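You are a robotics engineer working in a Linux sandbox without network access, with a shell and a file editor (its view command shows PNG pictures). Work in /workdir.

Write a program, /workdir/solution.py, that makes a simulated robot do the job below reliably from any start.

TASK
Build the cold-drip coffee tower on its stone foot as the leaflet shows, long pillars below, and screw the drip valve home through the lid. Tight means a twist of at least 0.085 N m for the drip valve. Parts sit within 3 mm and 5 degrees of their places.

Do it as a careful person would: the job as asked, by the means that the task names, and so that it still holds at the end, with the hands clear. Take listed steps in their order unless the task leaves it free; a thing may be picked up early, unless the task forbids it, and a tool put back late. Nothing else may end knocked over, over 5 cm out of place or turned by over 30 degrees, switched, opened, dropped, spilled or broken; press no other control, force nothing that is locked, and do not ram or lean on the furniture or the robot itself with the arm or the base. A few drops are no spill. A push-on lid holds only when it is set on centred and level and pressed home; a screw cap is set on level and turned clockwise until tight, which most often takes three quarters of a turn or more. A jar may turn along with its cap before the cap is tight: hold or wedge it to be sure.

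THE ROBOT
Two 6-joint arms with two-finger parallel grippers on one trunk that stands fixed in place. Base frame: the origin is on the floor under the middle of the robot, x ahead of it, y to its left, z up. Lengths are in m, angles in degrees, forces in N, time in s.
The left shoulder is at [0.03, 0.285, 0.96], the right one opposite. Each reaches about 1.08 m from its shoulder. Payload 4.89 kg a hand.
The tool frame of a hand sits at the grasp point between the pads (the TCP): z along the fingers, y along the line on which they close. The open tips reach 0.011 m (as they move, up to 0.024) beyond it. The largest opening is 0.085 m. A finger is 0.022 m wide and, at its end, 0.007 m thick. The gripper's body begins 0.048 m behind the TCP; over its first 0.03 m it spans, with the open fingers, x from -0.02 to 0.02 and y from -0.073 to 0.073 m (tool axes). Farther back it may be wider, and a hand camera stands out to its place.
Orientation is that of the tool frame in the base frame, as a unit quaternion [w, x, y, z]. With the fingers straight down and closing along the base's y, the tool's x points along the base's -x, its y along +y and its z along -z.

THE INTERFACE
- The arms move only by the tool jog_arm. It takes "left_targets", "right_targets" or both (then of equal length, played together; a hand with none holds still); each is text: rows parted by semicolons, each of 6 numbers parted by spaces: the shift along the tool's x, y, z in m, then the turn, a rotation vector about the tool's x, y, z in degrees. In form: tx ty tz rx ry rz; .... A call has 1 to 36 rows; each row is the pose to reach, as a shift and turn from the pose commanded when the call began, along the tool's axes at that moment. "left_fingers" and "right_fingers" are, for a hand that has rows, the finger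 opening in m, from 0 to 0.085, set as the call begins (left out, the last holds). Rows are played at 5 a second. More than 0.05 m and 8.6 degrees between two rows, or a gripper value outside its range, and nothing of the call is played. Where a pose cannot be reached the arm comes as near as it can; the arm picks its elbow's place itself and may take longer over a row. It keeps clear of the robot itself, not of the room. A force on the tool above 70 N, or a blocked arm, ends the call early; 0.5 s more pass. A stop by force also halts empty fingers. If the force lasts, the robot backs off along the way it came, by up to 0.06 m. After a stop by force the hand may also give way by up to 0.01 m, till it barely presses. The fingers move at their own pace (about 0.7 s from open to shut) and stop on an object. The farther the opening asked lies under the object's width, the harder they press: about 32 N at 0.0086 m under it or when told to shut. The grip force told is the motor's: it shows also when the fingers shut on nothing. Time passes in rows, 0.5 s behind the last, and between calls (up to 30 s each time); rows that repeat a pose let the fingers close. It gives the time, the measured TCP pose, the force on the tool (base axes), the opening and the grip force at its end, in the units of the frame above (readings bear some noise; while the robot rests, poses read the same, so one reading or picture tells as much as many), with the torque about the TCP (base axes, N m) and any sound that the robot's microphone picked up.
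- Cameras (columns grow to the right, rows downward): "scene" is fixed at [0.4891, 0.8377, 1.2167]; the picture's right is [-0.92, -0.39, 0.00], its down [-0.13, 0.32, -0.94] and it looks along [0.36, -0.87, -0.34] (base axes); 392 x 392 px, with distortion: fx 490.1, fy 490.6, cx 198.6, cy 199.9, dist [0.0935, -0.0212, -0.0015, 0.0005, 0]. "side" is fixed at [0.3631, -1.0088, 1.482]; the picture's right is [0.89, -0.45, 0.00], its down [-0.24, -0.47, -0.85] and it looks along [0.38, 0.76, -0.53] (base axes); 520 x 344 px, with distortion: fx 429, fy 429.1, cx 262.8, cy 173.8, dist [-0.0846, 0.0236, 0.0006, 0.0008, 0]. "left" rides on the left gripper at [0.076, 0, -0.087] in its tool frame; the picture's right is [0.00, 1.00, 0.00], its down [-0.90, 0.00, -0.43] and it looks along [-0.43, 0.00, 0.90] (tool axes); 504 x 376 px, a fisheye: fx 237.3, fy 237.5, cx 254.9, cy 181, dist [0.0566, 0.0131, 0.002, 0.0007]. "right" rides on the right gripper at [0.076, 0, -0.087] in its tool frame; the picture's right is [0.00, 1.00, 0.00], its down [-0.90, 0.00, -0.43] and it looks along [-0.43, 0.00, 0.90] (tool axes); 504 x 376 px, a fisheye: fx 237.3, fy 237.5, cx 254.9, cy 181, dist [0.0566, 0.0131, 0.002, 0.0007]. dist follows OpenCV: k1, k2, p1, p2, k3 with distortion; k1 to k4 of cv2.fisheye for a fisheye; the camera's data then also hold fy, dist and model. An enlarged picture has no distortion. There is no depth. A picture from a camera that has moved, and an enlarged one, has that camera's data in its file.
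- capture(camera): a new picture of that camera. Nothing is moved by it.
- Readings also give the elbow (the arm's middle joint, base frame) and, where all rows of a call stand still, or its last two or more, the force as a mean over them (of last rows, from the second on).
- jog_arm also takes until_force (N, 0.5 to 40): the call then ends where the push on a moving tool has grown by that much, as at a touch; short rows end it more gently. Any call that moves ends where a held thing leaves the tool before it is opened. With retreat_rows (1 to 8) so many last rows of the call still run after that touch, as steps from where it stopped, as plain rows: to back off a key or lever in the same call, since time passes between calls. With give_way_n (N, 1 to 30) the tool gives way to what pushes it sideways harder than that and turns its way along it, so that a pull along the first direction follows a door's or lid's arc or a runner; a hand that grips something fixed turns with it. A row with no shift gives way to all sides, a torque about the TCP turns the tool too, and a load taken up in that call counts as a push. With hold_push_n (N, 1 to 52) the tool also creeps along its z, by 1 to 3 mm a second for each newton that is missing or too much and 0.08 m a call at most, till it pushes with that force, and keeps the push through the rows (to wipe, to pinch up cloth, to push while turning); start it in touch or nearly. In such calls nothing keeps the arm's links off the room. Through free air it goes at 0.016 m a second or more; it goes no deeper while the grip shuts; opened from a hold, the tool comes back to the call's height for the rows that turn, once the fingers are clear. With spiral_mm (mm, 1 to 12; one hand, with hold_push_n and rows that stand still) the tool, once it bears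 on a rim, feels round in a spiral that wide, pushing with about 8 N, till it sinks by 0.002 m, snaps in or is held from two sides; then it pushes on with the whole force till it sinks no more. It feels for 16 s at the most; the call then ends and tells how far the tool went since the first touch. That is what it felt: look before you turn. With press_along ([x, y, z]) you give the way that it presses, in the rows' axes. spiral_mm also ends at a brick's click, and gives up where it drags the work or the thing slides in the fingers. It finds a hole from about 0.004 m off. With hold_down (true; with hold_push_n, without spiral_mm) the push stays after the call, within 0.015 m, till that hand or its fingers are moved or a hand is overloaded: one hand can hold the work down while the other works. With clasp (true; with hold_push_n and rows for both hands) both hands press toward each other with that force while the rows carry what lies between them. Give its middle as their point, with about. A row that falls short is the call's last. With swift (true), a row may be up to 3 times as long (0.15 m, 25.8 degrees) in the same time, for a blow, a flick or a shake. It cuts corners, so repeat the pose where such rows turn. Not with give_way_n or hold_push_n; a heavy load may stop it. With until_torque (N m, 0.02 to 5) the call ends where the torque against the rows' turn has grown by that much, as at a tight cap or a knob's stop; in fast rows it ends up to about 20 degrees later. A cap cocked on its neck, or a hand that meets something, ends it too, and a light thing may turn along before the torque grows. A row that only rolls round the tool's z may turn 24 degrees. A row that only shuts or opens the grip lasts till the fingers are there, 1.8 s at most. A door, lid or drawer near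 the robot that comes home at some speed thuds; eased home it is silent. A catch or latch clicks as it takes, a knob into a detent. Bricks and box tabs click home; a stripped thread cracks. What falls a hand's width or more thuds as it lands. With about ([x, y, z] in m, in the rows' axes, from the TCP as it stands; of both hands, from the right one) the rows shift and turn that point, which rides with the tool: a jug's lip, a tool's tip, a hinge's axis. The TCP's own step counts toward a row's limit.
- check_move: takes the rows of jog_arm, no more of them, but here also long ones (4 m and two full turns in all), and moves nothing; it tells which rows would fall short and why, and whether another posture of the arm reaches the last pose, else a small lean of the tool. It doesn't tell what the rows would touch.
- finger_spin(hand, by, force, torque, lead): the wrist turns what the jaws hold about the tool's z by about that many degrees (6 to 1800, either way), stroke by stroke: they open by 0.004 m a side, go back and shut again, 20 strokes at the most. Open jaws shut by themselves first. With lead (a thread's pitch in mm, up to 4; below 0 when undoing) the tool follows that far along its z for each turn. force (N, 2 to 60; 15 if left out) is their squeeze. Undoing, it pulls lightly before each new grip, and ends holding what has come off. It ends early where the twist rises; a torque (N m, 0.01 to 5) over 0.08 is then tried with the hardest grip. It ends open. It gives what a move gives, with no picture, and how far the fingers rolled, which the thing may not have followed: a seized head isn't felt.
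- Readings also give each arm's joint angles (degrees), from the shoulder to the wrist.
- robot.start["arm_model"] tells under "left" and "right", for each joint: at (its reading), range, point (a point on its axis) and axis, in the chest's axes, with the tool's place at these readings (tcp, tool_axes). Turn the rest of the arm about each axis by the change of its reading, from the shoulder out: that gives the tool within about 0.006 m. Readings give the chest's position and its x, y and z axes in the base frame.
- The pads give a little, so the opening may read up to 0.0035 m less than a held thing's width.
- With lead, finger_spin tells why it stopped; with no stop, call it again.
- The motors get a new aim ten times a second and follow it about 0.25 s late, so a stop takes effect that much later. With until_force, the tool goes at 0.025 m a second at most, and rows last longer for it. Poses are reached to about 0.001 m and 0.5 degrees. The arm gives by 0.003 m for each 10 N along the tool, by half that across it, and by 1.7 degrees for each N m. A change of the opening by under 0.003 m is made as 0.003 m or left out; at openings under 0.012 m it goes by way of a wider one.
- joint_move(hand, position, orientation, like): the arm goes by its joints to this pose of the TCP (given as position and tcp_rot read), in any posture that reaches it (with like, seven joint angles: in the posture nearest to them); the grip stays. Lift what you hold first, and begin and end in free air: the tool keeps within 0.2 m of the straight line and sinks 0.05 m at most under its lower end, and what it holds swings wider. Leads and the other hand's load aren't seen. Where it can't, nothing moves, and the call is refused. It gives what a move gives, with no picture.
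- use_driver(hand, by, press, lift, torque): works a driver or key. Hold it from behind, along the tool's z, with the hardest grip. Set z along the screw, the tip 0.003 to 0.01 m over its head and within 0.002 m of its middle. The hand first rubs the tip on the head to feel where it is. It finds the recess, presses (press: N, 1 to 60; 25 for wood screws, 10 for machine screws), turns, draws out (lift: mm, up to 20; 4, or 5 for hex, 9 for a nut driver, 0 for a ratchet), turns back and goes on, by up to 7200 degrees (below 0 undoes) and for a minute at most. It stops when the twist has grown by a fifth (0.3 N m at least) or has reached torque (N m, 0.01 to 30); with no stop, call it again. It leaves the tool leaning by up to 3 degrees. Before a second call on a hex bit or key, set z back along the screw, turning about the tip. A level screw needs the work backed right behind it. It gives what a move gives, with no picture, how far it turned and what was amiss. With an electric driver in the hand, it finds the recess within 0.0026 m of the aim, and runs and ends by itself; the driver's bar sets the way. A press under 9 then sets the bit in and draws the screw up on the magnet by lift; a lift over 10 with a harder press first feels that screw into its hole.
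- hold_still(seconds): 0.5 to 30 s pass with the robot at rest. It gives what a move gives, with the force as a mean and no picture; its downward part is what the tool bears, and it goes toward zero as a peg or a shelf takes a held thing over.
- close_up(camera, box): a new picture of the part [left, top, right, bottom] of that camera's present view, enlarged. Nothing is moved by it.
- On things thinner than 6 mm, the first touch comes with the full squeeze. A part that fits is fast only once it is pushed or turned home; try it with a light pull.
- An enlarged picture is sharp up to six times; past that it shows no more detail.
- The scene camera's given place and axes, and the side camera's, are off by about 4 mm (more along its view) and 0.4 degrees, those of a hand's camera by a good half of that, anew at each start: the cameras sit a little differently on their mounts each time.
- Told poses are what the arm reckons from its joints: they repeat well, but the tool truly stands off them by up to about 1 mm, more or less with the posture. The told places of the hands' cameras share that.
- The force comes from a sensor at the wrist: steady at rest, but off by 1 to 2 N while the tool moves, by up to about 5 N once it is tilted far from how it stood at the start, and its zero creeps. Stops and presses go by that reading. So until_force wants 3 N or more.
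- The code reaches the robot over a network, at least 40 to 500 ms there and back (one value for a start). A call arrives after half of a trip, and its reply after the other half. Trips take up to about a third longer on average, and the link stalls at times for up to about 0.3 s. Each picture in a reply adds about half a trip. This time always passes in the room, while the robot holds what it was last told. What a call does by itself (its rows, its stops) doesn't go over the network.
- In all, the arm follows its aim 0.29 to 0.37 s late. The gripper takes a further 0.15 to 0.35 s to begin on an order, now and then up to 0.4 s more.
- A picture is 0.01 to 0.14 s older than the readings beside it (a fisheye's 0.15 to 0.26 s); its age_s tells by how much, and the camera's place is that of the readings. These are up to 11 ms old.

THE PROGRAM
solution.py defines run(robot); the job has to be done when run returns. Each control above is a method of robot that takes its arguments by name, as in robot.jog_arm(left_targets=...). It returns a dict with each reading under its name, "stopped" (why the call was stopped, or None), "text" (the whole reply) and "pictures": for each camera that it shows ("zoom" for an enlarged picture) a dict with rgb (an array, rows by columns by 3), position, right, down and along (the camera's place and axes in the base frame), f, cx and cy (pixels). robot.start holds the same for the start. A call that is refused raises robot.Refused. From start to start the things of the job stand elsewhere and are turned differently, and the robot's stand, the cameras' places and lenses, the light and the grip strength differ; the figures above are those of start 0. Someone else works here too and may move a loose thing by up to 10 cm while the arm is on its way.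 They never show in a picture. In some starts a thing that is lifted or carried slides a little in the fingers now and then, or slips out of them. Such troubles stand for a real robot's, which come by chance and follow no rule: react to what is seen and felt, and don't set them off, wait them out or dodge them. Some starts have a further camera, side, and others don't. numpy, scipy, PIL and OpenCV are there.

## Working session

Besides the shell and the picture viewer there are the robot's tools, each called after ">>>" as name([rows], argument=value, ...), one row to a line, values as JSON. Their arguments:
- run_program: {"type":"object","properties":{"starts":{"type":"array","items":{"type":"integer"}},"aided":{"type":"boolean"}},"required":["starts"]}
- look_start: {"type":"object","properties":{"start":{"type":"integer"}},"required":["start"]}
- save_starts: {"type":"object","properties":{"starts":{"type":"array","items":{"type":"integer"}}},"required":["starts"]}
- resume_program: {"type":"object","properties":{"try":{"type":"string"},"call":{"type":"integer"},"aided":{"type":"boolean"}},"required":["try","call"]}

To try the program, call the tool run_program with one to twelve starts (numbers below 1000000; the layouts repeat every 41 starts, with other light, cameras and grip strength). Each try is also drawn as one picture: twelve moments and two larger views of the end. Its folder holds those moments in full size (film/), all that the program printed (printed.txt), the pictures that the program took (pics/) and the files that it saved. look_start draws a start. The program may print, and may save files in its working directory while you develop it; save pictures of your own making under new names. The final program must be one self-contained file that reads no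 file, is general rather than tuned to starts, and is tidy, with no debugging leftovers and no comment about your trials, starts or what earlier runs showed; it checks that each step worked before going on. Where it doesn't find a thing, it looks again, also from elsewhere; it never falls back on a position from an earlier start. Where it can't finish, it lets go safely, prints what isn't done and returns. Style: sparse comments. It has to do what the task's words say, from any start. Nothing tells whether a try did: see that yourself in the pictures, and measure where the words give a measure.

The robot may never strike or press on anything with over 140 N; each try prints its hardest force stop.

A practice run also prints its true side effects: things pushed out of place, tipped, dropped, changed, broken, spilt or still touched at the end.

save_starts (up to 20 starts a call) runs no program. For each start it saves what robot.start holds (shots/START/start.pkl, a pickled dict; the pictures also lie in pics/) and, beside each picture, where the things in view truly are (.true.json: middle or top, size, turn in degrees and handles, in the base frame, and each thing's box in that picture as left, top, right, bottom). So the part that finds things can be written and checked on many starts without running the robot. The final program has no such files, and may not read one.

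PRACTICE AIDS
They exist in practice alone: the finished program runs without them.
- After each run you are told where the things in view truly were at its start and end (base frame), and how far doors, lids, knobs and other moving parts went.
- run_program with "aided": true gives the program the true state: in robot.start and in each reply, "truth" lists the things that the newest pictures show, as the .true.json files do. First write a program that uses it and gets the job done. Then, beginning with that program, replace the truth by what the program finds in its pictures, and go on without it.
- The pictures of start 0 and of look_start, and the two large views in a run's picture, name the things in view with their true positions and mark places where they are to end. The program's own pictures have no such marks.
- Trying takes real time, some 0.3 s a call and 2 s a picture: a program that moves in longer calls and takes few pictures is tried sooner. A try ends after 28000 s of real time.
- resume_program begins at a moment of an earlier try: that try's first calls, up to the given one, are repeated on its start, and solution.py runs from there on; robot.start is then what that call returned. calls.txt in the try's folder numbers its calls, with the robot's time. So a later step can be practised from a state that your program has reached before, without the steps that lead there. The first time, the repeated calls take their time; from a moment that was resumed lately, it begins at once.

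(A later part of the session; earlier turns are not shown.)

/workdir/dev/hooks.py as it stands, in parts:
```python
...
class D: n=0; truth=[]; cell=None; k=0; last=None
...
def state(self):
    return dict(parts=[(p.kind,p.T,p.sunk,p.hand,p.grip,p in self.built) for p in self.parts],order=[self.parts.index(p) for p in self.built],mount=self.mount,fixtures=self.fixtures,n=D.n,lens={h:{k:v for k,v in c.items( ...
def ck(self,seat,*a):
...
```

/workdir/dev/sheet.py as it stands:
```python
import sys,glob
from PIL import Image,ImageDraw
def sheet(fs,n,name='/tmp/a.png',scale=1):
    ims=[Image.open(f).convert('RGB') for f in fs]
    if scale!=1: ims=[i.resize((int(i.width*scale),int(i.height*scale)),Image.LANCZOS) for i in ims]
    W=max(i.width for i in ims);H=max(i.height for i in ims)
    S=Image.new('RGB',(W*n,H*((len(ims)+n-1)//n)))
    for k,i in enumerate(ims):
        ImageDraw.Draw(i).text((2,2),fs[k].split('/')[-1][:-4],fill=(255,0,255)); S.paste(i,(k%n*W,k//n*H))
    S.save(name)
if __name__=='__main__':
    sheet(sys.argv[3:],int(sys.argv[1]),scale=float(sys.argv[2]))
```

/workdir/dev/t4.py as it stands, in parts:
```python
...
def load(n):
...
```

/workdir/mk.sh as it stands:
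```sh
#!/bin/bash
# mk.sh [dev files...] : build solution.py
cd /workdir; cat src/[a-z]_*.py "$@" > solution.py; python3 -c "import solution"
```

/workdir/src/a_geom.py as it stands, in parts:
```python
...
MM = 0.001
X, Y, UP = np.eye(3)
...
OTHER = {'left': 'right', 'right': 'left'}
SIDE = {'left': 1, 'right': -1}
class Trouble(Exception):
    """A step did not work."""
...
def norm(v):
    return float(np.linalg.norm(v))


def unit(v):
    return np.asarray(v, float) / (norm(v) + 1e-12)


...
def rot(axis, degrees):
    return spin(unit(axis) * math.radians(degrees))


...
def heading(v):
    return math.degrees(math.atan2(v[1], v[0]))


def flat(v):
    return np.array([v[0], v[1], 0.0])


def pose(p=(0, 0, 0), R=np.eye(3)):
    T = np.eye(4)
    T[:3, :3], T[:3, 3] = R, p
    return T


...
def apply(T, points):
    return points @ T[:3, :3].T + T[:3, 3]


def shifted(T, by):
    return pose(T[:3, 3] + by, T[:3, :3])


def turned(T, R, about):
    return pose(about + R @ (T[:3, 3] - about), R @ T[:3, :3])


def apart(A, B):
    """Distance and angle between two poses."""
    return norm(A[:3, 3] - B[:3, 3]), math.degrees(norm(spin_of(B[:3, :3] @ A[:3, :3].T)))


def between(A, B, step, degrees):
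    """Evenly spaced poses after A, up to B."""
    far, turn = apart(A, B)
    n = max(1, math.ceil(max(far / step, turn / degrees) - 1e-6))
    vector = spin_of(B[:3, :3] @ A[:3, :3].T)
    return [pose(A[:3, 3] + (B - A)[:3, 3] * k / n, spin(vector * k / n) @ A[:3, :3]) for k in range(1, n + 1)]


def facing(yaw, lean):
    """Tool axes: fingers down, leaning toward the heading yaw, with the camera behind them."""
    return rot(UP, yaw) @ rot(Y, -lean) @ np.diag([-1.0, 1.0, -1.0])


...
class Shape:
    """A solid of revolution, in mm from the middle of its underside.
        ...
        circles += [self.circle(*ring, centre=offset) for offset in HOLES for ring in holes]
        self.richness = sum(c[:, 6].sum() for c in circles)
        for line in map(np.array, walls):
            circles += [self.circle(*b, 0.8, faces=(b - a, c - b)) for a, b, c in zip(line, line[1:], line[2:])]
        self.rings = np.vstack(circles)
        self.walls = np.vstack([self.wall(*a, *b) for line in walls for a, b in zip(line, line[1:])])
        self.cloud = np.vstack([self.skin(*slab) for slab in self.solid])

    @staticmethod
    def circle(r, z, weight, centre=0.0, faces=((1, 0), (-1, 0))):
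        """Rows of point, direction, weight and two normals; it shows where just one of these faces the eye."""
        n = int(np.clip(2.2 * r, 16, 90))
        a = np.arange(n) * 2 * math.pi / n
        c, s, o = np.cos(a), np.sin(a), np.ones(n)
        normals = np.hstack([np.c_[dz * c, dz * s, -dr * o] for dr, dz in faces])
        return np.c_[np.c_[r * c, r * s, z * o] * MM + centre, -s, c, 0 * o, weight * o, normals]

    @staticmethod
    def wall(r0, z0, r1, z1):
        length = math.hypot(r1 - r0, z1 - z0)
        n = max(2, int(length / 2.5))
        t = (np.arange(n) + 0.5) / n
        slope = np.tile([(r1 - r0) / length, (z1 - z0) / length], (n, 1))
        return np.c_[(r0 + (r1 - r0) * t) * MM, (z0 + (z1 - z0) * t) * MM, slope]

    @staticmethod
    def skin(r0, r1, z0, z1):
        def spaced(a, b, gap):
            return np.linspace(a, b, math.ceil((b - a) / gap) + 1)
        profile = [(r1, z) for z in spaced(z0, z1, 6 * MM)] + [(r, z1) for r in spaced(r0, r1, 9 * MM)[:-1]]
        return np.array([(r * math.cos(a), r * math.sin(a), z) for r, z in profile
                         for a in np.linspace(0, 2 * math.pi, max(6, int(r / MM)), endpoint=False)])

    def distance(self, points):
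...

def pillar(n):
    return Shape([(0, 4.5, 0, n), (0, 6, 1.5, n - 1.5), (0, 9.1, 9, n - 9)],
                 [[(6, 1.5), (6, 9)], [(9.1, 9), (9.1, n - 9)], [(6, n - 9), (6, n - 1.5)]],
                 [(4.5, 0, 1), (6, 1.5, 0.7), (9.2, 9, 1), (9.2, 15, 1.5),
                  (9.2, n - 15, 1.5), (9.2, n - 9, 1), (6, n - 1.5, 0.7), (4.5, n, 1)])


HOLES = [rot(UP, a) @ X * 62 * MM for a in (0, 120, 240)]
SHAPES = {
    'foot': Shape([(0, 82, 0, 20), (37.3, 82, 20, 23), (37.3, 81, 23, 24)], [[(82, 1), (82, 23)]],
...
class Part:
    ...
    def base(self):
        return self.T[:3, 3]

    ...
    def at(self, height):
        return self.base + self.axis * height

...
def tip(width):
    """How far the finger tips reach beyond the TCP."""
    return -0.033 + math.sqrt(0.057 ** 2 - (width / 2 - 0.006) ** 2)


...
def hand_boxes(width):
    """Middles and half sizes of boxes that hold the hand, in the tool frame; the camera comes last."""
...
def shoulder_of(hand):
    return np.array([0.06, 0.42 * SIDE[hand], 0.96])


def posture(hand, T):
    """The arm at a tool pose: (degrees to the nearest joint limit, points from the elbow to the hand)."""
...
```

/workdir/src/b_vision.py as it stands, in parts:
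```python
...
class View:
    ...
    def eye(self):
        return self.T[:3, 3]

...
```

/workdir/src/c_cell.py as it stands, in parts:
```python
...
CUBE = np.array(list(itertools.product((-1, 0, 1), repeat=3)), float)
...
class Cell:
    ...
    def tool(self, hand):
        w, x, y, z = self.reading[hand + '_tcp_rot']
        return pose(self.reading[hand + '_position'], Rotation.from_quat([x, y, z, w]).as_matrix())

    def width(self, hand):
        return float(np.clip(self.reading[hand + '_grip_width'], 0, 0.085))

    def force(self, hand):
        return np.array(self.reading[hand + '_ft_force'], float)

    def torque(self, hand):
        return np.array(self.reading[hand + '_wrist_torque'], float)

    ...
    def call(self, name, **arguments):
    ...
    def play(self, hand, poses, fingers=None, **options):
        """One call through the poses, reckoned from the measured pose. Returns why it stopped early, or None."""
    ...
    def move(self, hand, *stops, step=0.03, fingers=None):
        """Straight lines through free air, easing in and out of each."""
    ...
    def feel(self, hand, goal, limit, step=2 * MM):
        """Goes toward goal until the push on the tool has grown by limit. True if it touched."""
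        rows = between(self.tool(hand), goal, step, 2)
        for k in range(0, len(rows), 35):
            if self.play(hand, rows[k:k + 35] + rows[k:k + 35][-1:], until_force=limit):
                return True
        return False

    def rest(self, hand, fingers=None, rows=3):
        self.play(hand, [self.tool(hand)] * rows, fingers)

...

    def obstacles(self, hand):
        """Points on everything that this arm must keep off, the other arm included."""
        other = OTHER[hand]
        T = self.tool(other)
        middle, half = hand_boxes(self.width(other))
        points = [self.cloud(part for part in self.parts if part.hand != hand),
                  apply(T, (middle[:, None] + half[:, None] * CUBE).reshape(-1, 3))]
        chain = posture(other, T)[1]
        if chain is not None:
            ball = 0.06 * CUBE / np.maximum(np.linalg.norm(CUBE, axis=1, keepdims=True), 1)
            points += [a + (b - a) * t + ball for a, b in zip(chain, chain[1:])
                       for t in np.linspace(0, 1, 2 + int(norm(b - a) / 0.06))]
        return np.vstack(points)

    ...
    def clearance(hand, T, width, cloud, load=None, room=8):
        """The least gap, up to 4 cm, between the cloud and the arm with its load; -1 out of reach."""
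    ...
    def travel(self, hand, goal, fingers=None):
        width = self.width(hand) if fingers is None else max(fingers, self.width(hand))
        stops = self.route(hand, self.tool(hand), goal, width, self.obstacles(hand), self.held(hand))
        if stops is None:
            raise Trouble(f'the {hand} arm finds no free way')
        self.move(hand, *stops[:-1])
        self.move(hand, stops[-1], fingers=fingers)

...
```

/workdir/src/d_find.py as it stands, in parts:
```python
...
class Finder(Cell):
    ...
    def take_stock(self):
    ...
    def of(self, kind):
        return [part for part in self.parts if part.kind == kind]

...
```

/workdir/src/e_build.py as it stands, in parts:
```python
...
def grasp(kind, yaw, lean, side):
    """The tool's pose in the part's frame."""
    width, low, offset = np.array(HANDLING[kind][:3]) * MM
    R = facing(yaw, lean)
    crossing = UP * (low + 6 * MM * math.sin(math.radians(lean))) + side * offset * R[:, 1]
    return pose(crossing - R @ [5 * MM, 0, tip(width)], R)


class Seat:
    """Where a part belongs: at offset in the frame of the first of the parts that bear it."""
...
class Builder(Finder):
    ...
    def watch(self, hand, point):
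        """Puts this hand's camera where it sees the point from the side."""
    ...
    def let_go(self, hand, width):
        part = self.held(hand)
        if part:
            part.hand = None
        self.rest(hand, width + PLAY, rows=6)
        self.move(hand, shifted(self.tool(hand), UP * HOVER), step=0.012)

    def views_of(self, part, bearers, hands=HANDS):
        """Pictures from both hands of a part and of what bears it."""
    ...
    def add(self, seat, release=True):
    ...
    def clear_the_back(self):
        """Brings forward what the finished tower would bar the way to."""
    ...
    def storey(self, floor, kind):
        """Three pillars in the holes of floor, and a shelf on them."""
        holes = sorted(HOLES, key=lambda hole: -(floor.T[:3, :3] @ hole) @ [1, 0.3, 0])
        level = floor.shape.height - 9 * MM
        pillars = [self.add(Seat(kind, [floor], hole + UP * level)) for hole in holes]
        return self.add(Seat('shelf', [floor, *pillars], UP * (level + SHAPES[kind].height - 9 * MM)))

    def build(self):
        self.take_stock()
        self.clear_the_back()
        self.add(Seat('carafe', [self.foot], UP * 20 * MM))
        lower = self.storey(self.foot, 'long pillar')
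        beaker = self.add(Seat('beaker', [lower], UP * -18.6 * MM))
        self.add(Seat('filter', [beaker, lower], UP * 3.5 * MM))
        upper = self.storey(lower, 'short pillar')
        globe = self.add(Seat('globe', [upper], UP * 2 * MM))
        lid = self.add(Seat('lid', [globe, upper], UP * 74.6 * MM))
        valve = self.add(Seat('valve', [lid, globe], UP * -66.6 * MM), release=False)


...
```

View /tmp/a.png

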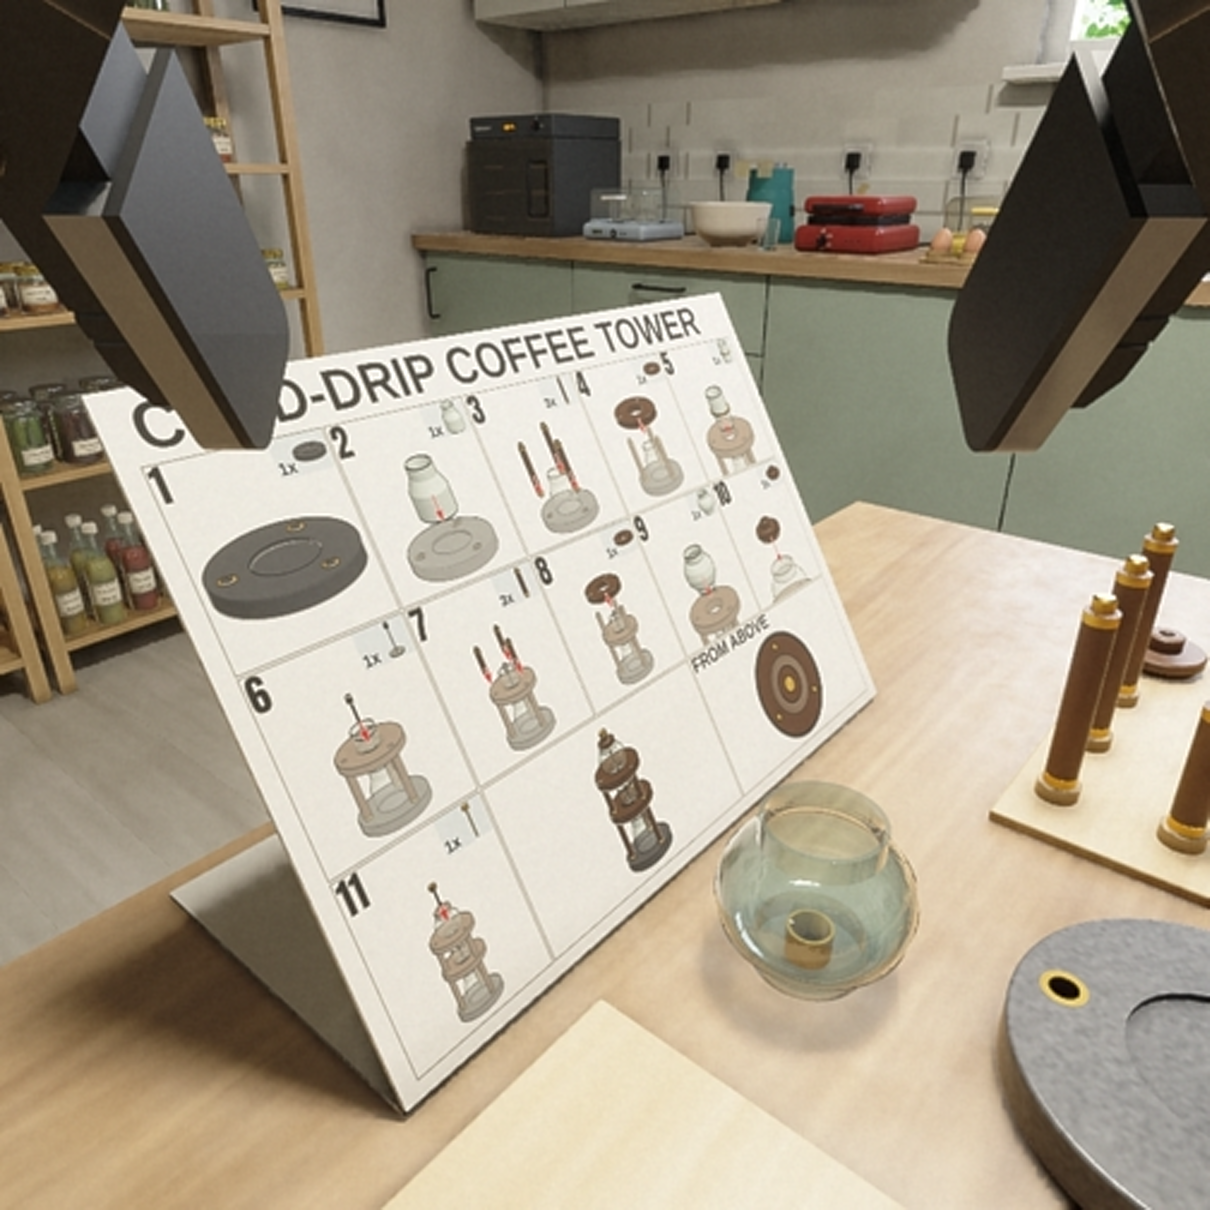

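```bash
cd /workdir/src; python3 - <<'E'
s=open('a_geom.py').read()
a=s.index("def pillar(n):"); b=s.index("HOLES = [")
s=s[:a]+'''def pillar(n):
    return Shape([(0, 4.5, 0, n), (0, 6, 1.5, n - 1.5), (0, 9.1, 8.5, n - 8.5)],
                 [[(6, 1.5), (6, 8.5)], [(9.1, 8.5), (9.1, n - 8.5)], [(6, n - 8.5), (6, n - 1.5)]],
                 [(4.5, 0, 1), (6, 1.5, 0.7), (9.2, 8.5, 1), (9.2, 14.5, 1.5),
                  (9.2, n - 14.5, 1.5), (9.2, n - 8.5, 1), (6, n - 1.5, 0.7), (4.5, n, 1)])


PEG = 8.5 * MM
'''+s[b:]
open('a_geom.py','w').write(s)
s=open('c_cell.py').read()
a=s.index("    def obstacles(self"); b=s.index("    @staticmethod\n    def lowest")
s=s[:a]+'''    @staticmethod
    def arm_cloud(hand, T, width):
        middle, half = hand_boxes(width)
        points = [apply(T, (middle[:, None] + half[:, None] * CUBE).reshape(-1, 3))]
        chain = posture(hand, T)[1]
        if chain is not None:
            ball = 0.06 * CUBE / np.maximum(np.linalg.norm(CUBE, axis=1, keepdims=True), 1)
            points += [a + (b - a) * t + ball for a, b in zip(chain, chain[1:])
                       for t in np.linspace(0, 1, 2 + int(norm(b - a) / 0.06))]
        return np.vstack(points)

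    def obstacles(self, hand, without=None):
        """Points on everything that this arm must keep off, the other arm included."""
        other = OTHER[hand]
        return np.vstack([self.cloud(part for part in self.parts if part.hand != hand and part is not without),
                          self.arm_cloud(other, self.tool(other), self.width(other))])

'''+s[b:]
open('c_cell.py','w').write(s)
s=open('e_build.py').read()
s=s.replace("level = floor.shape.height - 9 * MM","level = floor.shape.height - PEG").replace("SHAPES[kind].height - 9 * MM","SHAPES[kind].height - PEG")
s=s.replace("UP * -18.6 * MM","UP * -18 * MM").replace("UP * 3.5 * MM","UP * 4 * MM").replace("UP * 74.6 * MM","UP * 75 * MM").replace("UP * -66.6 * MM","UP * -67 * MM")
a=s.index("    def build(self):")
s=s[:a].rstrip()+"\n"
open('e_build.py','w').write(s)
E
cat > f_valve.py <<'E'


# ---------------------------------------------------------------- the valve, and the whole job

SNUG, TIGHT = 0.06, 0.135      # N m: where the run-down stops, and how far the valve is then tightened


class Job(Builder):
    def strokes(self, hand, home):
        """Tool poses on the valve's knob over the widest clockwise stroke that the arm can make."""
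        ahead, best = heading(home - shoulder_of(hand)), []
        cloud = self.cloud(part for part in self.parts if part.kind not in ('valve', 'lid'))
        for lean in (19, 26, 33):
            poses = [pose(home) @ grasp('valve', ahead + a, lean, 0) for a in range(45, -46, -5)]
            usable = [self.clearance(hand, T, 0.04, cloud, room=16) > 5 * MM for T in poses]
            runs = [[T for T, _ in run] for good, run in itertools.groupby(zip(poses, usable), lambda pair: pair[1]) if good]
            best = max([best, *runs], key=len)
            if len(best) >= 16:
                break
        if len(best) < 7:
            raise Trouble('the arm cannot turn the valve')
        return best

    def steady(self, hand, globe, strokes):
        """Closes this hand on the globe's shoulders, clear of the other hand's strokes."""
        swept = np.vstack([self.arm_cloud(OTHER[hand], T, 0.045) for T in strokes[::2] + strokes[-1:]])
        tower = self.cloud(part for part in self.parts if part is not globe)
        options = []
        for yaw, lean in itertools.product(range(30, 101, 5), (62, 68, 74, 80)):
            R = facing(-SIDE[hand] * yaw, lean)
            T = pose(globe.at(58.5 * MM) - R @ [11 * MM, 0, tip(0.078) - 7 * MM], R)
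            back = shifted(T, -0.09 * unit(flat(R[:, 2])))
            gap = min(self.clearance(hand, P, 0.085, cloud, room=14) * weight
                      for P in (T, back) for cloud, weight in ((swept, 1), (tower, 2.5)))
            options.append((min(gap, 0.025) - yaw * 1e-5, T, back))
        gap, T, back = max(options, key=lambda option: option[0])
        if gap < 5 * MM:
            raise Trouble('the other hand cannot get at the globe')
        self.travel(hand, back, fingers=0.085)
        self.move(hand, T @ pose([0, 0, 0]) @ np.eye(4) if False else shifted(T, (back - T)[:3, 3] * 0.4))
        if self.feel(hand, T, 5, step=4 * MM):
            raise Trouble('the hand met something on its way to the globe')
        self.rest(hand, 0.070, rows=6)
        return back

    def twist(self, hand, point):
        """The torque that the hand feels about the upright through point."""
        return (self.torque(hand) + np.cross(self.tool(hand)[:3, 3] - point, self.force(hand)))[2]

    def screw(self, valve, lid, globe):
        hand = valve.hand
        home = np.array([*valve.base[:2], lid.at(26 * MM)[2] - 96.8 * MM])
        valve.hand = None
        self.rest(hand, 0.04, rows=5)
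        strokes = self.strokes(hand, home)
        self.move(hand, *strokes[:1])
        back = self.steady(OTHER[hand], globe, strokes)
        turned_by, twist = 0.0, 0.0
        while twist < TIGHT and turned_by < 2400:
            self.play(hand, [self.tool(hand)] * 2 + between(self.tool(hand), strokes[0], 0.01, 8) + strokes[:1] * 3, 0.04)
            unloaded = self.twist(hand, home)
            self.rest(hand, 0.012, rows=5)
            stopped = self.play(hand, strokes[1:], until_torque=SNUG)
            twist = self.twist(hand, home) - unloaded
            print('stroke', round(turned_by), bool(stopped), round(twist, 3), np.round(self.force(hand), 1), np.round(self.force(OTHER[hand]), 1), self.width(hand), self.width(OTHER[hand]))
            while (stopped or twist > SNUG) and twist < TIGHT and apart(self.tool(hand), strokes[-1])[1] > 3:
                self.play(hand, [turned(self.tool(hand), rot(UP, -2.5), home)] * 3)
                twist = self.twist(hand, home) - unloaded
                print('  nudge', round(twist, 3), round(apart(self.tool(hand), strokes[0])[1], 1))
                stopped = twist > SNUG / 2
            turned_by += apart(self.tool(hand), strokes[0])[1]
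        self.let_go(hand, 0.025)
        self.rest(OTHER[hand], 0.085, rows=4)
        self.move(OTHER[hand], back, step=0.015)
        return twist, turned_by

    def build(self):
        self.take_stock()
        self.clear_the_back()
        self.add(Seat('carafe', [self.foot], UP * 20 * MM))
        lower = self.storey(self.foot, 'long pillar')
        beaker = self.add(Seat('beaker', [lower], UP * -18 * MM))
        self.add(Seat('filter', [beaker, lower], UP * 4 * MM))
        upper = self.storey(lower, 'short pillar')
        globe = self.add(Seat('globe', [upper], UP * 2 * MM))
        lid = self.add(Seat('lid', [globe, upper], UP * 75 * MM))
        valve = self.add(Seat('valve', [lid, globe], UP * -67 * MM), release=False)
        print(self.screw(valve, lid, globe))


def run(robot):
    Job(robot).build()
E
cd ..; sed -i "s/self.move(hand, T @ pose(\[0, 0, 0\]) @ np.eye(4) if False else shifted/self.move(hand, shifted/" src/f_valve.py
python3 - <<'E'
s=open('/workdir/dev/hooks.py').read()
s=s.replace("n=D.n,lens={h:{k:v for k,v in c.items()} for h,c in self.lens.items()})","n=D.n,reading={k:v for k,v in self.reading.items() if k not in('pictures','truth')},lens={h:{k:v for k,v in c.items() if k!='rgb'} for h,c in self.lens.items()})")
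s+='''
def restore(robot,blob):
    import base64,zlib
    st=pickle.loads(zlib.decompress(base64.b64decode(blob)))
    class R:
        Refused=robot.Refused
        start={**st.get('reading',{}),**robot.start,'pictures':{h:{**c,'rgb':np.zeros((376,504,3),np.uint8)} for h,c in st['lens'].items()}}
        def __getattr__(s,k): return getattr(robot,k)
    j=Job(R()); D.n=st['n']; j.mount=st['mount']; j.fixtures=st['fixtures']
    for k,T,sunk,hand,grip,b in st['parts']:
        p=Part(k,T,sunk); p.hand,p.grip=hand,grip; j.parts.append(p)
    j.foot=j.parts[0]; j.built=[j.parts[i] for i in st['order']]
    if 'left_position' not in j.reading: j.call('hold_still',seconds=.5)
    return j
'''
open('/workdir/dev/hooks.py','w').write(s)
E
cat > dev/blob.py <<'E'
import sys,pickle,zlib,base64
st=pickle.load(open(sys.argv[1],'rb'))
for c in st['lens'].values(): c.pop('rgb',None)
print('BLOB=%r'%base64.b64encode(zlib.compress(pickle.dumps(st))).decode())
E
ls runs/019_start29/state* | tail -2; sed -n '349,353p' runs/019_start29/calls.txt | cut -c1-120
python3 dev/blob.py runs/019_start29/state_351.pkl > /tmp/blob.py
cat > dev/r1.py <<'E'
def run(robot):
    j=restore(robot,BLOB); lid,globe=j.of('lid')[0],j.of('globe')[0]
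    for p in j.built[4:]: p.T=shifted(p.T,UP*(.001 if p.base[2]<.9 else .002))
    valve=j.add(Seat('valve',[lid,globe],UP*-67*MM),release=False)
    h=valve.hand
    print(j.screw(valve,lid,globe))
    j.watch('left',lid.base); j.views_of(valve,[lid,globe])
    for t in D.truth: print(t['name'],t['centre'],t['tilt'],t['yaw'])
E
./mk.sh dev/hooks.py /tmp/blob.py dev/r1.py
```

```text
runs/019_start29/state_323.pkl
runs/019_start29/state_351.pkl
349 713.7 s jog_arm
350 714.0 s close_up
351 714.5 s close_up
352 717.2 s jog_arm
353 722.8 s jog_arm
```

>>> resume_program(try="runs/019_start29", call=351, aided=true)

```text
start 29: the program ran to its end; ended at 1381 s after 279 calls; force stops 0; side effects: none; picture: runs/020_start29/film.png
truly, at the start (base frame, m): tower foot middle [0.785, -0.03, 0.752], turned -90.0 degrees; long pillar middle [0.895, -0.195, 0.812], turned -90.0 degrees; long pillar middle [0.895, -0.265, 0.812], turned -90.0 degrees; long pillar middle [0.895, -0.335, 0.812], turned -90.0 degrees; ring shelf middle [0.782, 0.179, 0.757], turned -90.0 degrees; short pillar middle [0.83, -0.195, 0.795], turned -90.0 degrees; short pillar middle [0.83, -0.265, 0.795], turned -90.0 degrees; short pillar middle [0.83, -0.335, 0.795], turned -90.0 degrees; ring shelf middle [0.918, 0.311, 0.757], turned -90.0 degrees; coffee carafe middle [0.724, 0.377, 0.791], turned -159.0 degrees; grounds beaker middle [0.744, -0.205, 0.786], turned -90.0 degrees; stemmed filter middle [0.742, -0.305, 0.793], turned -90.0 degrees; water globe middle [0.949, 0.004, 0.781], turned 129.0 degrees; globe lid middle [0.885, -0.409, 0.761], turned 109.0 degrees; drip valve middle [0.742, -0.4, 0.803], turned 90.0 degrees; wide glassware board middle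 [0.85, 0.245, 0.744], turned -90.0 degrees
truly, at the end (base frame, m): tower foot middle [0.785, -0.03, 0.752], turned -90.0 degrees; long pillar middle [0.847, -0.031, 0.819], turned -67.0 degrees; long pillar middle [0.754, 0.024, 0.819], turned -7.0 degrees; long pillar middle [0.754, -0.084, 0.819], turned -55.0 degrees; ring shelf middle [0.785, -0.03, 0.883], turned -91.0 degrees; short pillar middle [0.847, -0.032, 0.929], turned -70.0 degrees; short pillar middle [0.755, 0.024, 0.929], turned -94.0 degrees; short pillar middle [0.753, -0.083, 0.929], turned -82.0 degrees; ring shelf middle [0.785, -0.03, 0.976], turned -92.0 degrees; coffee carafe middle [0.784, -0.03, 0.803], turned 165.0 degrees; grounds beaker middle [0.785, -0.031, 0.894], turned -78.0 degrees; stemmed filter middle [0.785, -0.031, 0.905], turned -79.0 degrees; water globe middle [0.786, -0.031, 1.01], turned 159.0 degrees; globe lid middle [0.785, -0.031, 1.057], turned 108.0 degrees; drip valve middle [0.786, -0.031, 1.029], turned 114.0 degrees
 True -0.104 [0.  2.  0.2] [-2.2  0.6  0.6] 0.0248 0.07
  nudge -0.056 59.8
   #575 stop: stopped in row 16 (right hand): the torque grew by the amount asked; the commanded pose is now the measured on | F(-0.4 0.9 0.0)
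stroke 1981 True -0.029 [-0.4  0.9  0. ] [-2.3  0.2  0.4] 0.0248 0.07
  nudge 0.03 73.8
  nudge 0.009 76.5
   #580 stop: stopped in row 3 (right hand): the torque grew by the amount asked; the commanded pose is now the measured one | F(-0.1 2.2 -0.1)
stroke 2057 True -0.021 [-0.1  2.2 -0.1] [-2.3  0.3  0.5] 0.0248 0.07
  nudge 0.051 11.8
  nudge 0.03 14.3
  nudge 0.03 16.9
   #586 stop: stopped in row 5 (right hand): the torque grew by the amount asked; the commanded pose is now the measured one | F(-0.9 1.8 0.9)
stroke 2074 True -0.073 [-0.9  1.8  0.9] [-2.6  0.2  0.6] 0.0248 0.07
  nudge 0.029 16.6
   #590 stop: stopped in row 3 (right hand): the torque grew by the amount asked; the commanded pose is now the measured one | F(-1.3 2.6 0.7)
stroke 2091 True 0.009 [-1.3  2.6  0.7] [-1.9  0.2  0.6] 0.0248 0.07
  nudge 0.073 5.1
  nudge 0.094 7.2
  nudge 0.105 9.6
  nudge 0.084 12.2
  nudge 0.084 14.9
  nudge 0.116 17.3
  nudge 0.115 19.9
  nudge 0.083 22.5
  nudge 0.041 25.0
  nudge 0.062 27.2
  nudge 0.052 29.8
  nudge 0.032 32.2
  nudge 0.061 34.7
  nudge 0.063 37.2
  nudge 0.062 39.7
  nudge 0.042 42.4
  nudge 0.072 45.0
  nudge 0.073 47.3
  nudge 0.082 49.8
  nudge 0.113 52.4
  nudge 0.103 54.9
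  nudge 0.05 57.5
  nudge 0.093 59.8
  nudge 0.104 62.3
  nudge 0.072 64.9
  nudge 0.092 67.4
  nudge 0.093 70.0
  nudge 0.072 72.2
  nudge 0.05 74.6
  nudge 0.082 77.2
  nudge 0.061 79.7
  nudge 0.124 82.2
  nudge 0.144 84.6
(np.float64(0.14426602386253953), 2175.522626494689)
tower foot [0.785, -0.03, 0.752] 0 -90.0
long pillar [0.847, -0.031, 0.819] 0 -67.0
long pillar [0.754, 0.024, 0.819] 0 -7.0
long pillar [0.754, -0.084, 0.819] 0 -55.0
ring shelf [0.785, -0.03, 0.883] 0 -91.0
short pillar [0.847, -0.032, 0.929] 0 -70.0
short pillar [0.755, 0.024, 0.929] 0 -94.0
short pillar [0.753, -0.083, 0.929] 0 -82.0
ring shelf [0.785, -0.03, 0.976] 0 -92.0
coffee carafe [0.784, -0.03, 0.803] 0 165.0
grounds beaker [0.785, -0.031, 0.894] 0 -78.0
stemmed filter [0.785, -0.031, 0.905] 0 -79.0
water globe [0.786, -0.031, 1.01] 0 159.0
globe lid [0.785, -0.031, 1.057] 0 108.0
drip valve [0.786, -0.031, 1.029] 0 114.0
coffee tower leaflet [1.125, -0.03, 0.873] 0 -90.0
wide glassware board [0.85, 0.245, 0.744] 0 -90.0
pillar board [0.81, -0.305, 0.756] 0 -90.0
```

```bash
cd /workdir; grep -v "stop:" runs/020_start29/printed.txt | cut -c1-140 | sed -n 10,175p | awk '/nudge/{printf "%s@%s ",$2,$3; next}{print ""; printf "%s | ",$0}'; cat dev/e9.py | head -60
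```

```text
     seat error (-1.1 0.4 -100.9) turn(0.2 0.5 0.0) | 
     seat error (-0.9 -0.1 -96.5) turn(-0.0 0.2 0.0) | 
   #370 measure lid q=0.67 at(784.9 -30.2 1043.9) moved(-0.1 0.3 -0.0) err(-0.1 -1.2 -0.1) tilt 0.0/0 0.50 | 
   #370 measure valve q=0.62 at(785.1 -30.3 977.8) moved(-0.8 -0.4 0.4) err(0.2 -1.2 0.8) tilt 0.2/0 0.67 0.50 | 
     seat error (-0.2 0.1 -0.8) turn(0.1 -0.1 0.0) | 
stroke 0 False 0.032 [1.7 0.6 2.8] [-3.5  1.2  3.2] 0.0245 0.0695 | 
stroke 90 False 0.024 [ 1.2  0.1 -0.5] [-3.7  1.4  4.1] 0.0245 0.0692 | 
stroke 180 False 0.036 [ 2.3 -1.4 -0.4] [-4.8  2.4  4.8] 0.0245 0.0692 | 
stroke 269 False 0.024 [ 2.2 -1.   0.9] [-3.5  2.1  5.1] 0.0245 0.0689 | 
stroke 359 False 0.034 [ 3.1 -0.8  0.5] [-5.1  1.7  5.2] 0.0245 0.0689 | 
stroke 449 False 0.036 [ 1.1 -0.3  2.7] [-3.5  1.3  5.2] 0.0245 0.0689 | 
stroke 539 False 0.002 [ 3.  -0.6 -0.3] [-4.4  1.7  5.5] 0.0245 0.0683 | 
stroke 629 False 0.056 [ 2.5 -0.5  0.7] [-4.2  1.5  5.6] 0.0245 0.0683 | 
stroke 719 False 0.014 [ 1.3  0.  -0.2] [-3.1  1.3  5.6] 0.0245 0.0683 | 
stroke 809 True 0.058 [1.1 0.9 0.8] [-4.3  2.2  3.1] 0.024 0.0656 | 0.064@11.0 0.042@13.5 0.032@16.1 0.021@18.7 
stroke 827 False -0.051 [-1.4  1.4 -0.2] [-1.2  0.4  1.8] 0.0248 0.07 | 
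stroke 918 True -0.02 [0.8 1.5 1.1] [-2.4  0.   0.4] 0.0248 0.07 | 0.021@71.5 
stroke 989 False 0.062 [-1.   1.2  0.4] [-2.   0.6  0.7] 0.024 0.07 | 
stroke 1079 True 0.002 [-0.9  1.   0.5] [-2.5  1.6  0.1] 0.0245 0.07 | 0.039@3.2 0.056@5.8 0.077@8.1 0.046@10.6 0.087@13.0 0.056@15.6 0.046@18.0 0.048@20.4 -0.001@23.2 
stroke 1103 True -0.031 [-0.6  2.2 -0.5] [-2.   0.8  0.2] 0.0248 0.07 | 0.018@27.6 
stroke 1130 True 0.019 [-1.2  1.6  0.4] [-2.1  0.8  0.1] 0.0248 0.07 | 0.059@4.2 0.06@6.2 0.001@8.9 
stroke 1139 True -0.081 [-0.7  1.3 -0.4] [-2.4  0.3  0.4] 0.024 0.07 | -0.003@68.9 
stroke 1208 True -0.028 [-0.5  0.2 -0.2] [-2.4  0.6  0.5] 0.0248 0.07 | -0.016@3.1 
stroke 1211 True -0.027 [-0.9  1.2  0.3] [-2.5  0.3  0.5] 0.0248 0.07 | 0.052@12.7 0.051@15.3 0.062@17.8 0.052@20.1 0.052@22.7 0.073@25.4 0.03@27.8 0.03@30.2 
stroke 1241 True 0.0 [-1.   1.3  0.4] [-2.3  0.4  0.4] 0.0248 0.07 | 0.039@3.8 0.049@6.3 0.02@8.8 
stroke 1250 True -0.05 [-0.9  1.6  0.3] [-2.5  0.6  0.8] 0.0248 0.07 | 0.04@9.1 0.041@11.6 0.039@14.0 0.018@16.6 
stroke 1267 False -0.02 [-0.4  1.1 -0.2] [-2.   0.8  0.6] 0.0245 0.07 | 
stroke 1357 True -0.029 [-0.7  1.1  0.7] [-2.2  0.5  0.6] 0.0245 0.07 | 0.008@6.2 
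stroke 1363 False 0.032 [-0.3  0.7 -0.4] [-2.1  0.7  0.8] 0.0248 0.07 | 
stroke 1453 False -0.009 [-0.2  1.2 -0.2] [-2.   0.6  0.5] 0.0248 0.07 | 
stroke 1543 True -0.029 [-0.8  1.3  1.1] [-2.2  0.3  0.6] 0.0248 0.07 | 0.029@5.4 
stroke 1548 True 0.012 [-0.9  1.2  0.1] [-1.9  0.5  0.6] 0.0248 0.07 | 0.04@7.3 0.03@9.6 0.052@12.2 0.03@14.6 0.031@17.1 0.03@19.6 0.062@22.0 0.029@24.8 
stroke 1573 True 0.06 [-0.9  1.8  0.3] [-2.2  0.6  0.8] 0.0248 0.07 | 0.092@6.8 0.049@9.4 0.081@11.7 0.061@14.1 0.049@16.9 0.061@19.2 0.081@21.8 0.092@24.3 0.059@26.9 0.018@29.2 
stroke 1602 True -0.011 [-0.6  2.3  0.5] [-2.1  0.6  0.6] 0.0245 0.07 | 0.03@9.5 0.019@12.2 
stroke 1614 False 0.013 [ 0.1  0.9 -0.2] [-2.1  0.7  0.2] 0.0248 0.07 | 
stroke 1704 True 0.002 [-0.5  2.   1. ] [-2.4 -0.2  0.4] 0.0248 0.07 | 0.054@5.2 0.043@7.5 0.008@10.3 
stroke 1714 False 0.001 [-0.4  1.2 -0.7] [-2.3  0.7  0.3] 0.0245 0.07 | 
stroke 1804 True -0.056 [-2.3  2.2  0.3] [-2.2  0.4  1.2] 0.0245 0.07 | 0.02@4.6 
stroke 1809 True -0.05 [-0.6  1.7  0. ] [-2.3  0.3  0.9] 0.024 0.07 | 0.03@20.0 0.019@22.6 
stroke 1832 True 0.013 [-0.3  1.8  0.4] [-2.2  0.3  1. ] 0.0248 0.07 | 0.051@6.4 0.009@8.9 
stroke 1841 True -0.053 [-1.2  1.9 -0.4] [-2.6  0.6  0.5] 0.0245 0.07 | 0.019@37.1 
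stroke 1878 True -0.062 [-0.8  1.7  0.5] [-2.9  0.6  0.7] 0.0248 0.07 | 0.039@16.6 0.01@19.1 
stroke 1897 True 0.01 [-1.2  0.7  0.1] [-2.6  0.6  1.1] 0.0245 0.07 | 0.052@4.7 0.052@7.2 0.052@9.8 0.032@12.1 0.031@14.5 0.021@17.1 
stroke 1914 True -0.005 [0.2 1.4 0.3] [-1.9  0.7  0.3] 0.0248 0.07 | 0.02@7.2 
stroke 1921 True -0.104 [0.  2.  0.2] [-2.2  0.6  0.6] 0.0248 0.07 | -0.056@59.8 
stroke 1981 True -0.029 [-0.4  0.9  0. ] [-2.3  0.2  0.4] 0.0248 0.07 | 0.03@73.8 0.009@76.5 
stroke 2057 True -0.021 [-0.1  2.2 -0.1] [-2.3  0.3  0.5] 0.0248 0.07 | 0.051@11.8 0.03@14.3 0.03@16.9 
stroke 2074 True -0.073 [-0.9  1.8  0.9] [-2.6  0.2  0.6] 0.0248 0.07 | 0.029@16.6 
stroke 2091 True 0.009 [-1.3  2.6  0.7] [-1.9  0.2  0.6] 0.0248 0.07 | 0.073@5.1 0.094@7.2 0.105@9.6 0.084@12.2 0.084@14.9 0.116@17.3 0.115@19.9 0.083@22.5 0.041@25.0 0.062@27.2 0.052@29.8 0.032@32.2 0.061@34.7 0.063@37.2 0.062@39.7 0.042@42.4 0.072@45.0 0.073@47.3 0.082@49.8 0.113@52.4 0.103@54.9 0.05@57.5 0.093@59.8 0.104@62.3 0.072@64.9 0.092@67.4 0.093@70.0 0.072@72.2 0.05@74.6 0.082@77.2 0.061@79.7 0.124@82.2 0.144@84.6 
(np.float64(0.14426602386253953), 2175.522626494689) | 
tower foot [0.785, -0.03, 0.752] 0 -90.0 | def run(robot):
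    b=Bot(robot); h='right'
    def tr(r):
        d={t['name']:t for t in truth(r)}; g,l,v=[d[n] for n in ['water globe','globe lid','drip valve']]
        return g['yaw'],l['yaw'],'rel',(v['yaw']-g['yaw']+180)%360-180,v['foot_top_z'][1]
    robot.capture(camera=h)
    p=b.pose(h)[0]; p[2]=.869
    for push in (.002,.004,.006,.009):
        b.grip(h,.036); b.move(h,p,tool(25+40,0),deg=8); r=b.rows(h,[b.cmd[h]]*2); t0=b.torque(h); f0=b.force(h); b.grip(h,.0)
        b.move(h,p-UP*push,step=.001)
        for k in range(0,6):
            r=b.move(h,p-UP*push,tool(65-8*k,0),deg=4); 
            print(push,k,b.pose(h)[0][2],np.round(b.force(h)-f0,1),round(b.torque(h)[2]-t0[2],2),tr(r),[k for k in r if 'sound' in k or 'heard' in k])
        r=b.move(h,p,step=.001); print(' eased',round(b.torque(h)[2]-t0[2],2),tr(r))
    b.grip(h,.036)
```

```bash
cd /workdir; ls runs/020_start29/film runs/020_start29/pics | tail -30; python3 dev/sheet.py 3 1.2 $(ls runs/020_start29/film/* | sed -n '8,10p') $(ls runs/020_start29/pics/*.png | tail -2)
```

```text
04_241s.png
05_339s.png
06_471s.png
07_653s.png
08_895s.png
09_1048s.png
10_1227s.png
11_1381s.png

runs/020_start29/pics:
395_zoom.json
395_zoom.png
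398_zoom.json
398_zoom.png
406_zoom.json
406_zoom.png
407_zoom.json
407_zoom.png
409_zoom.json
409_zoom.png
410_zoom.json
410_zoom.png
414_zoom.json
414_zoom.png
416_zoom.json
416_zoom.png
686_zoom.json
686_zoom.png
687_zoom.json
687_zoom.png
```

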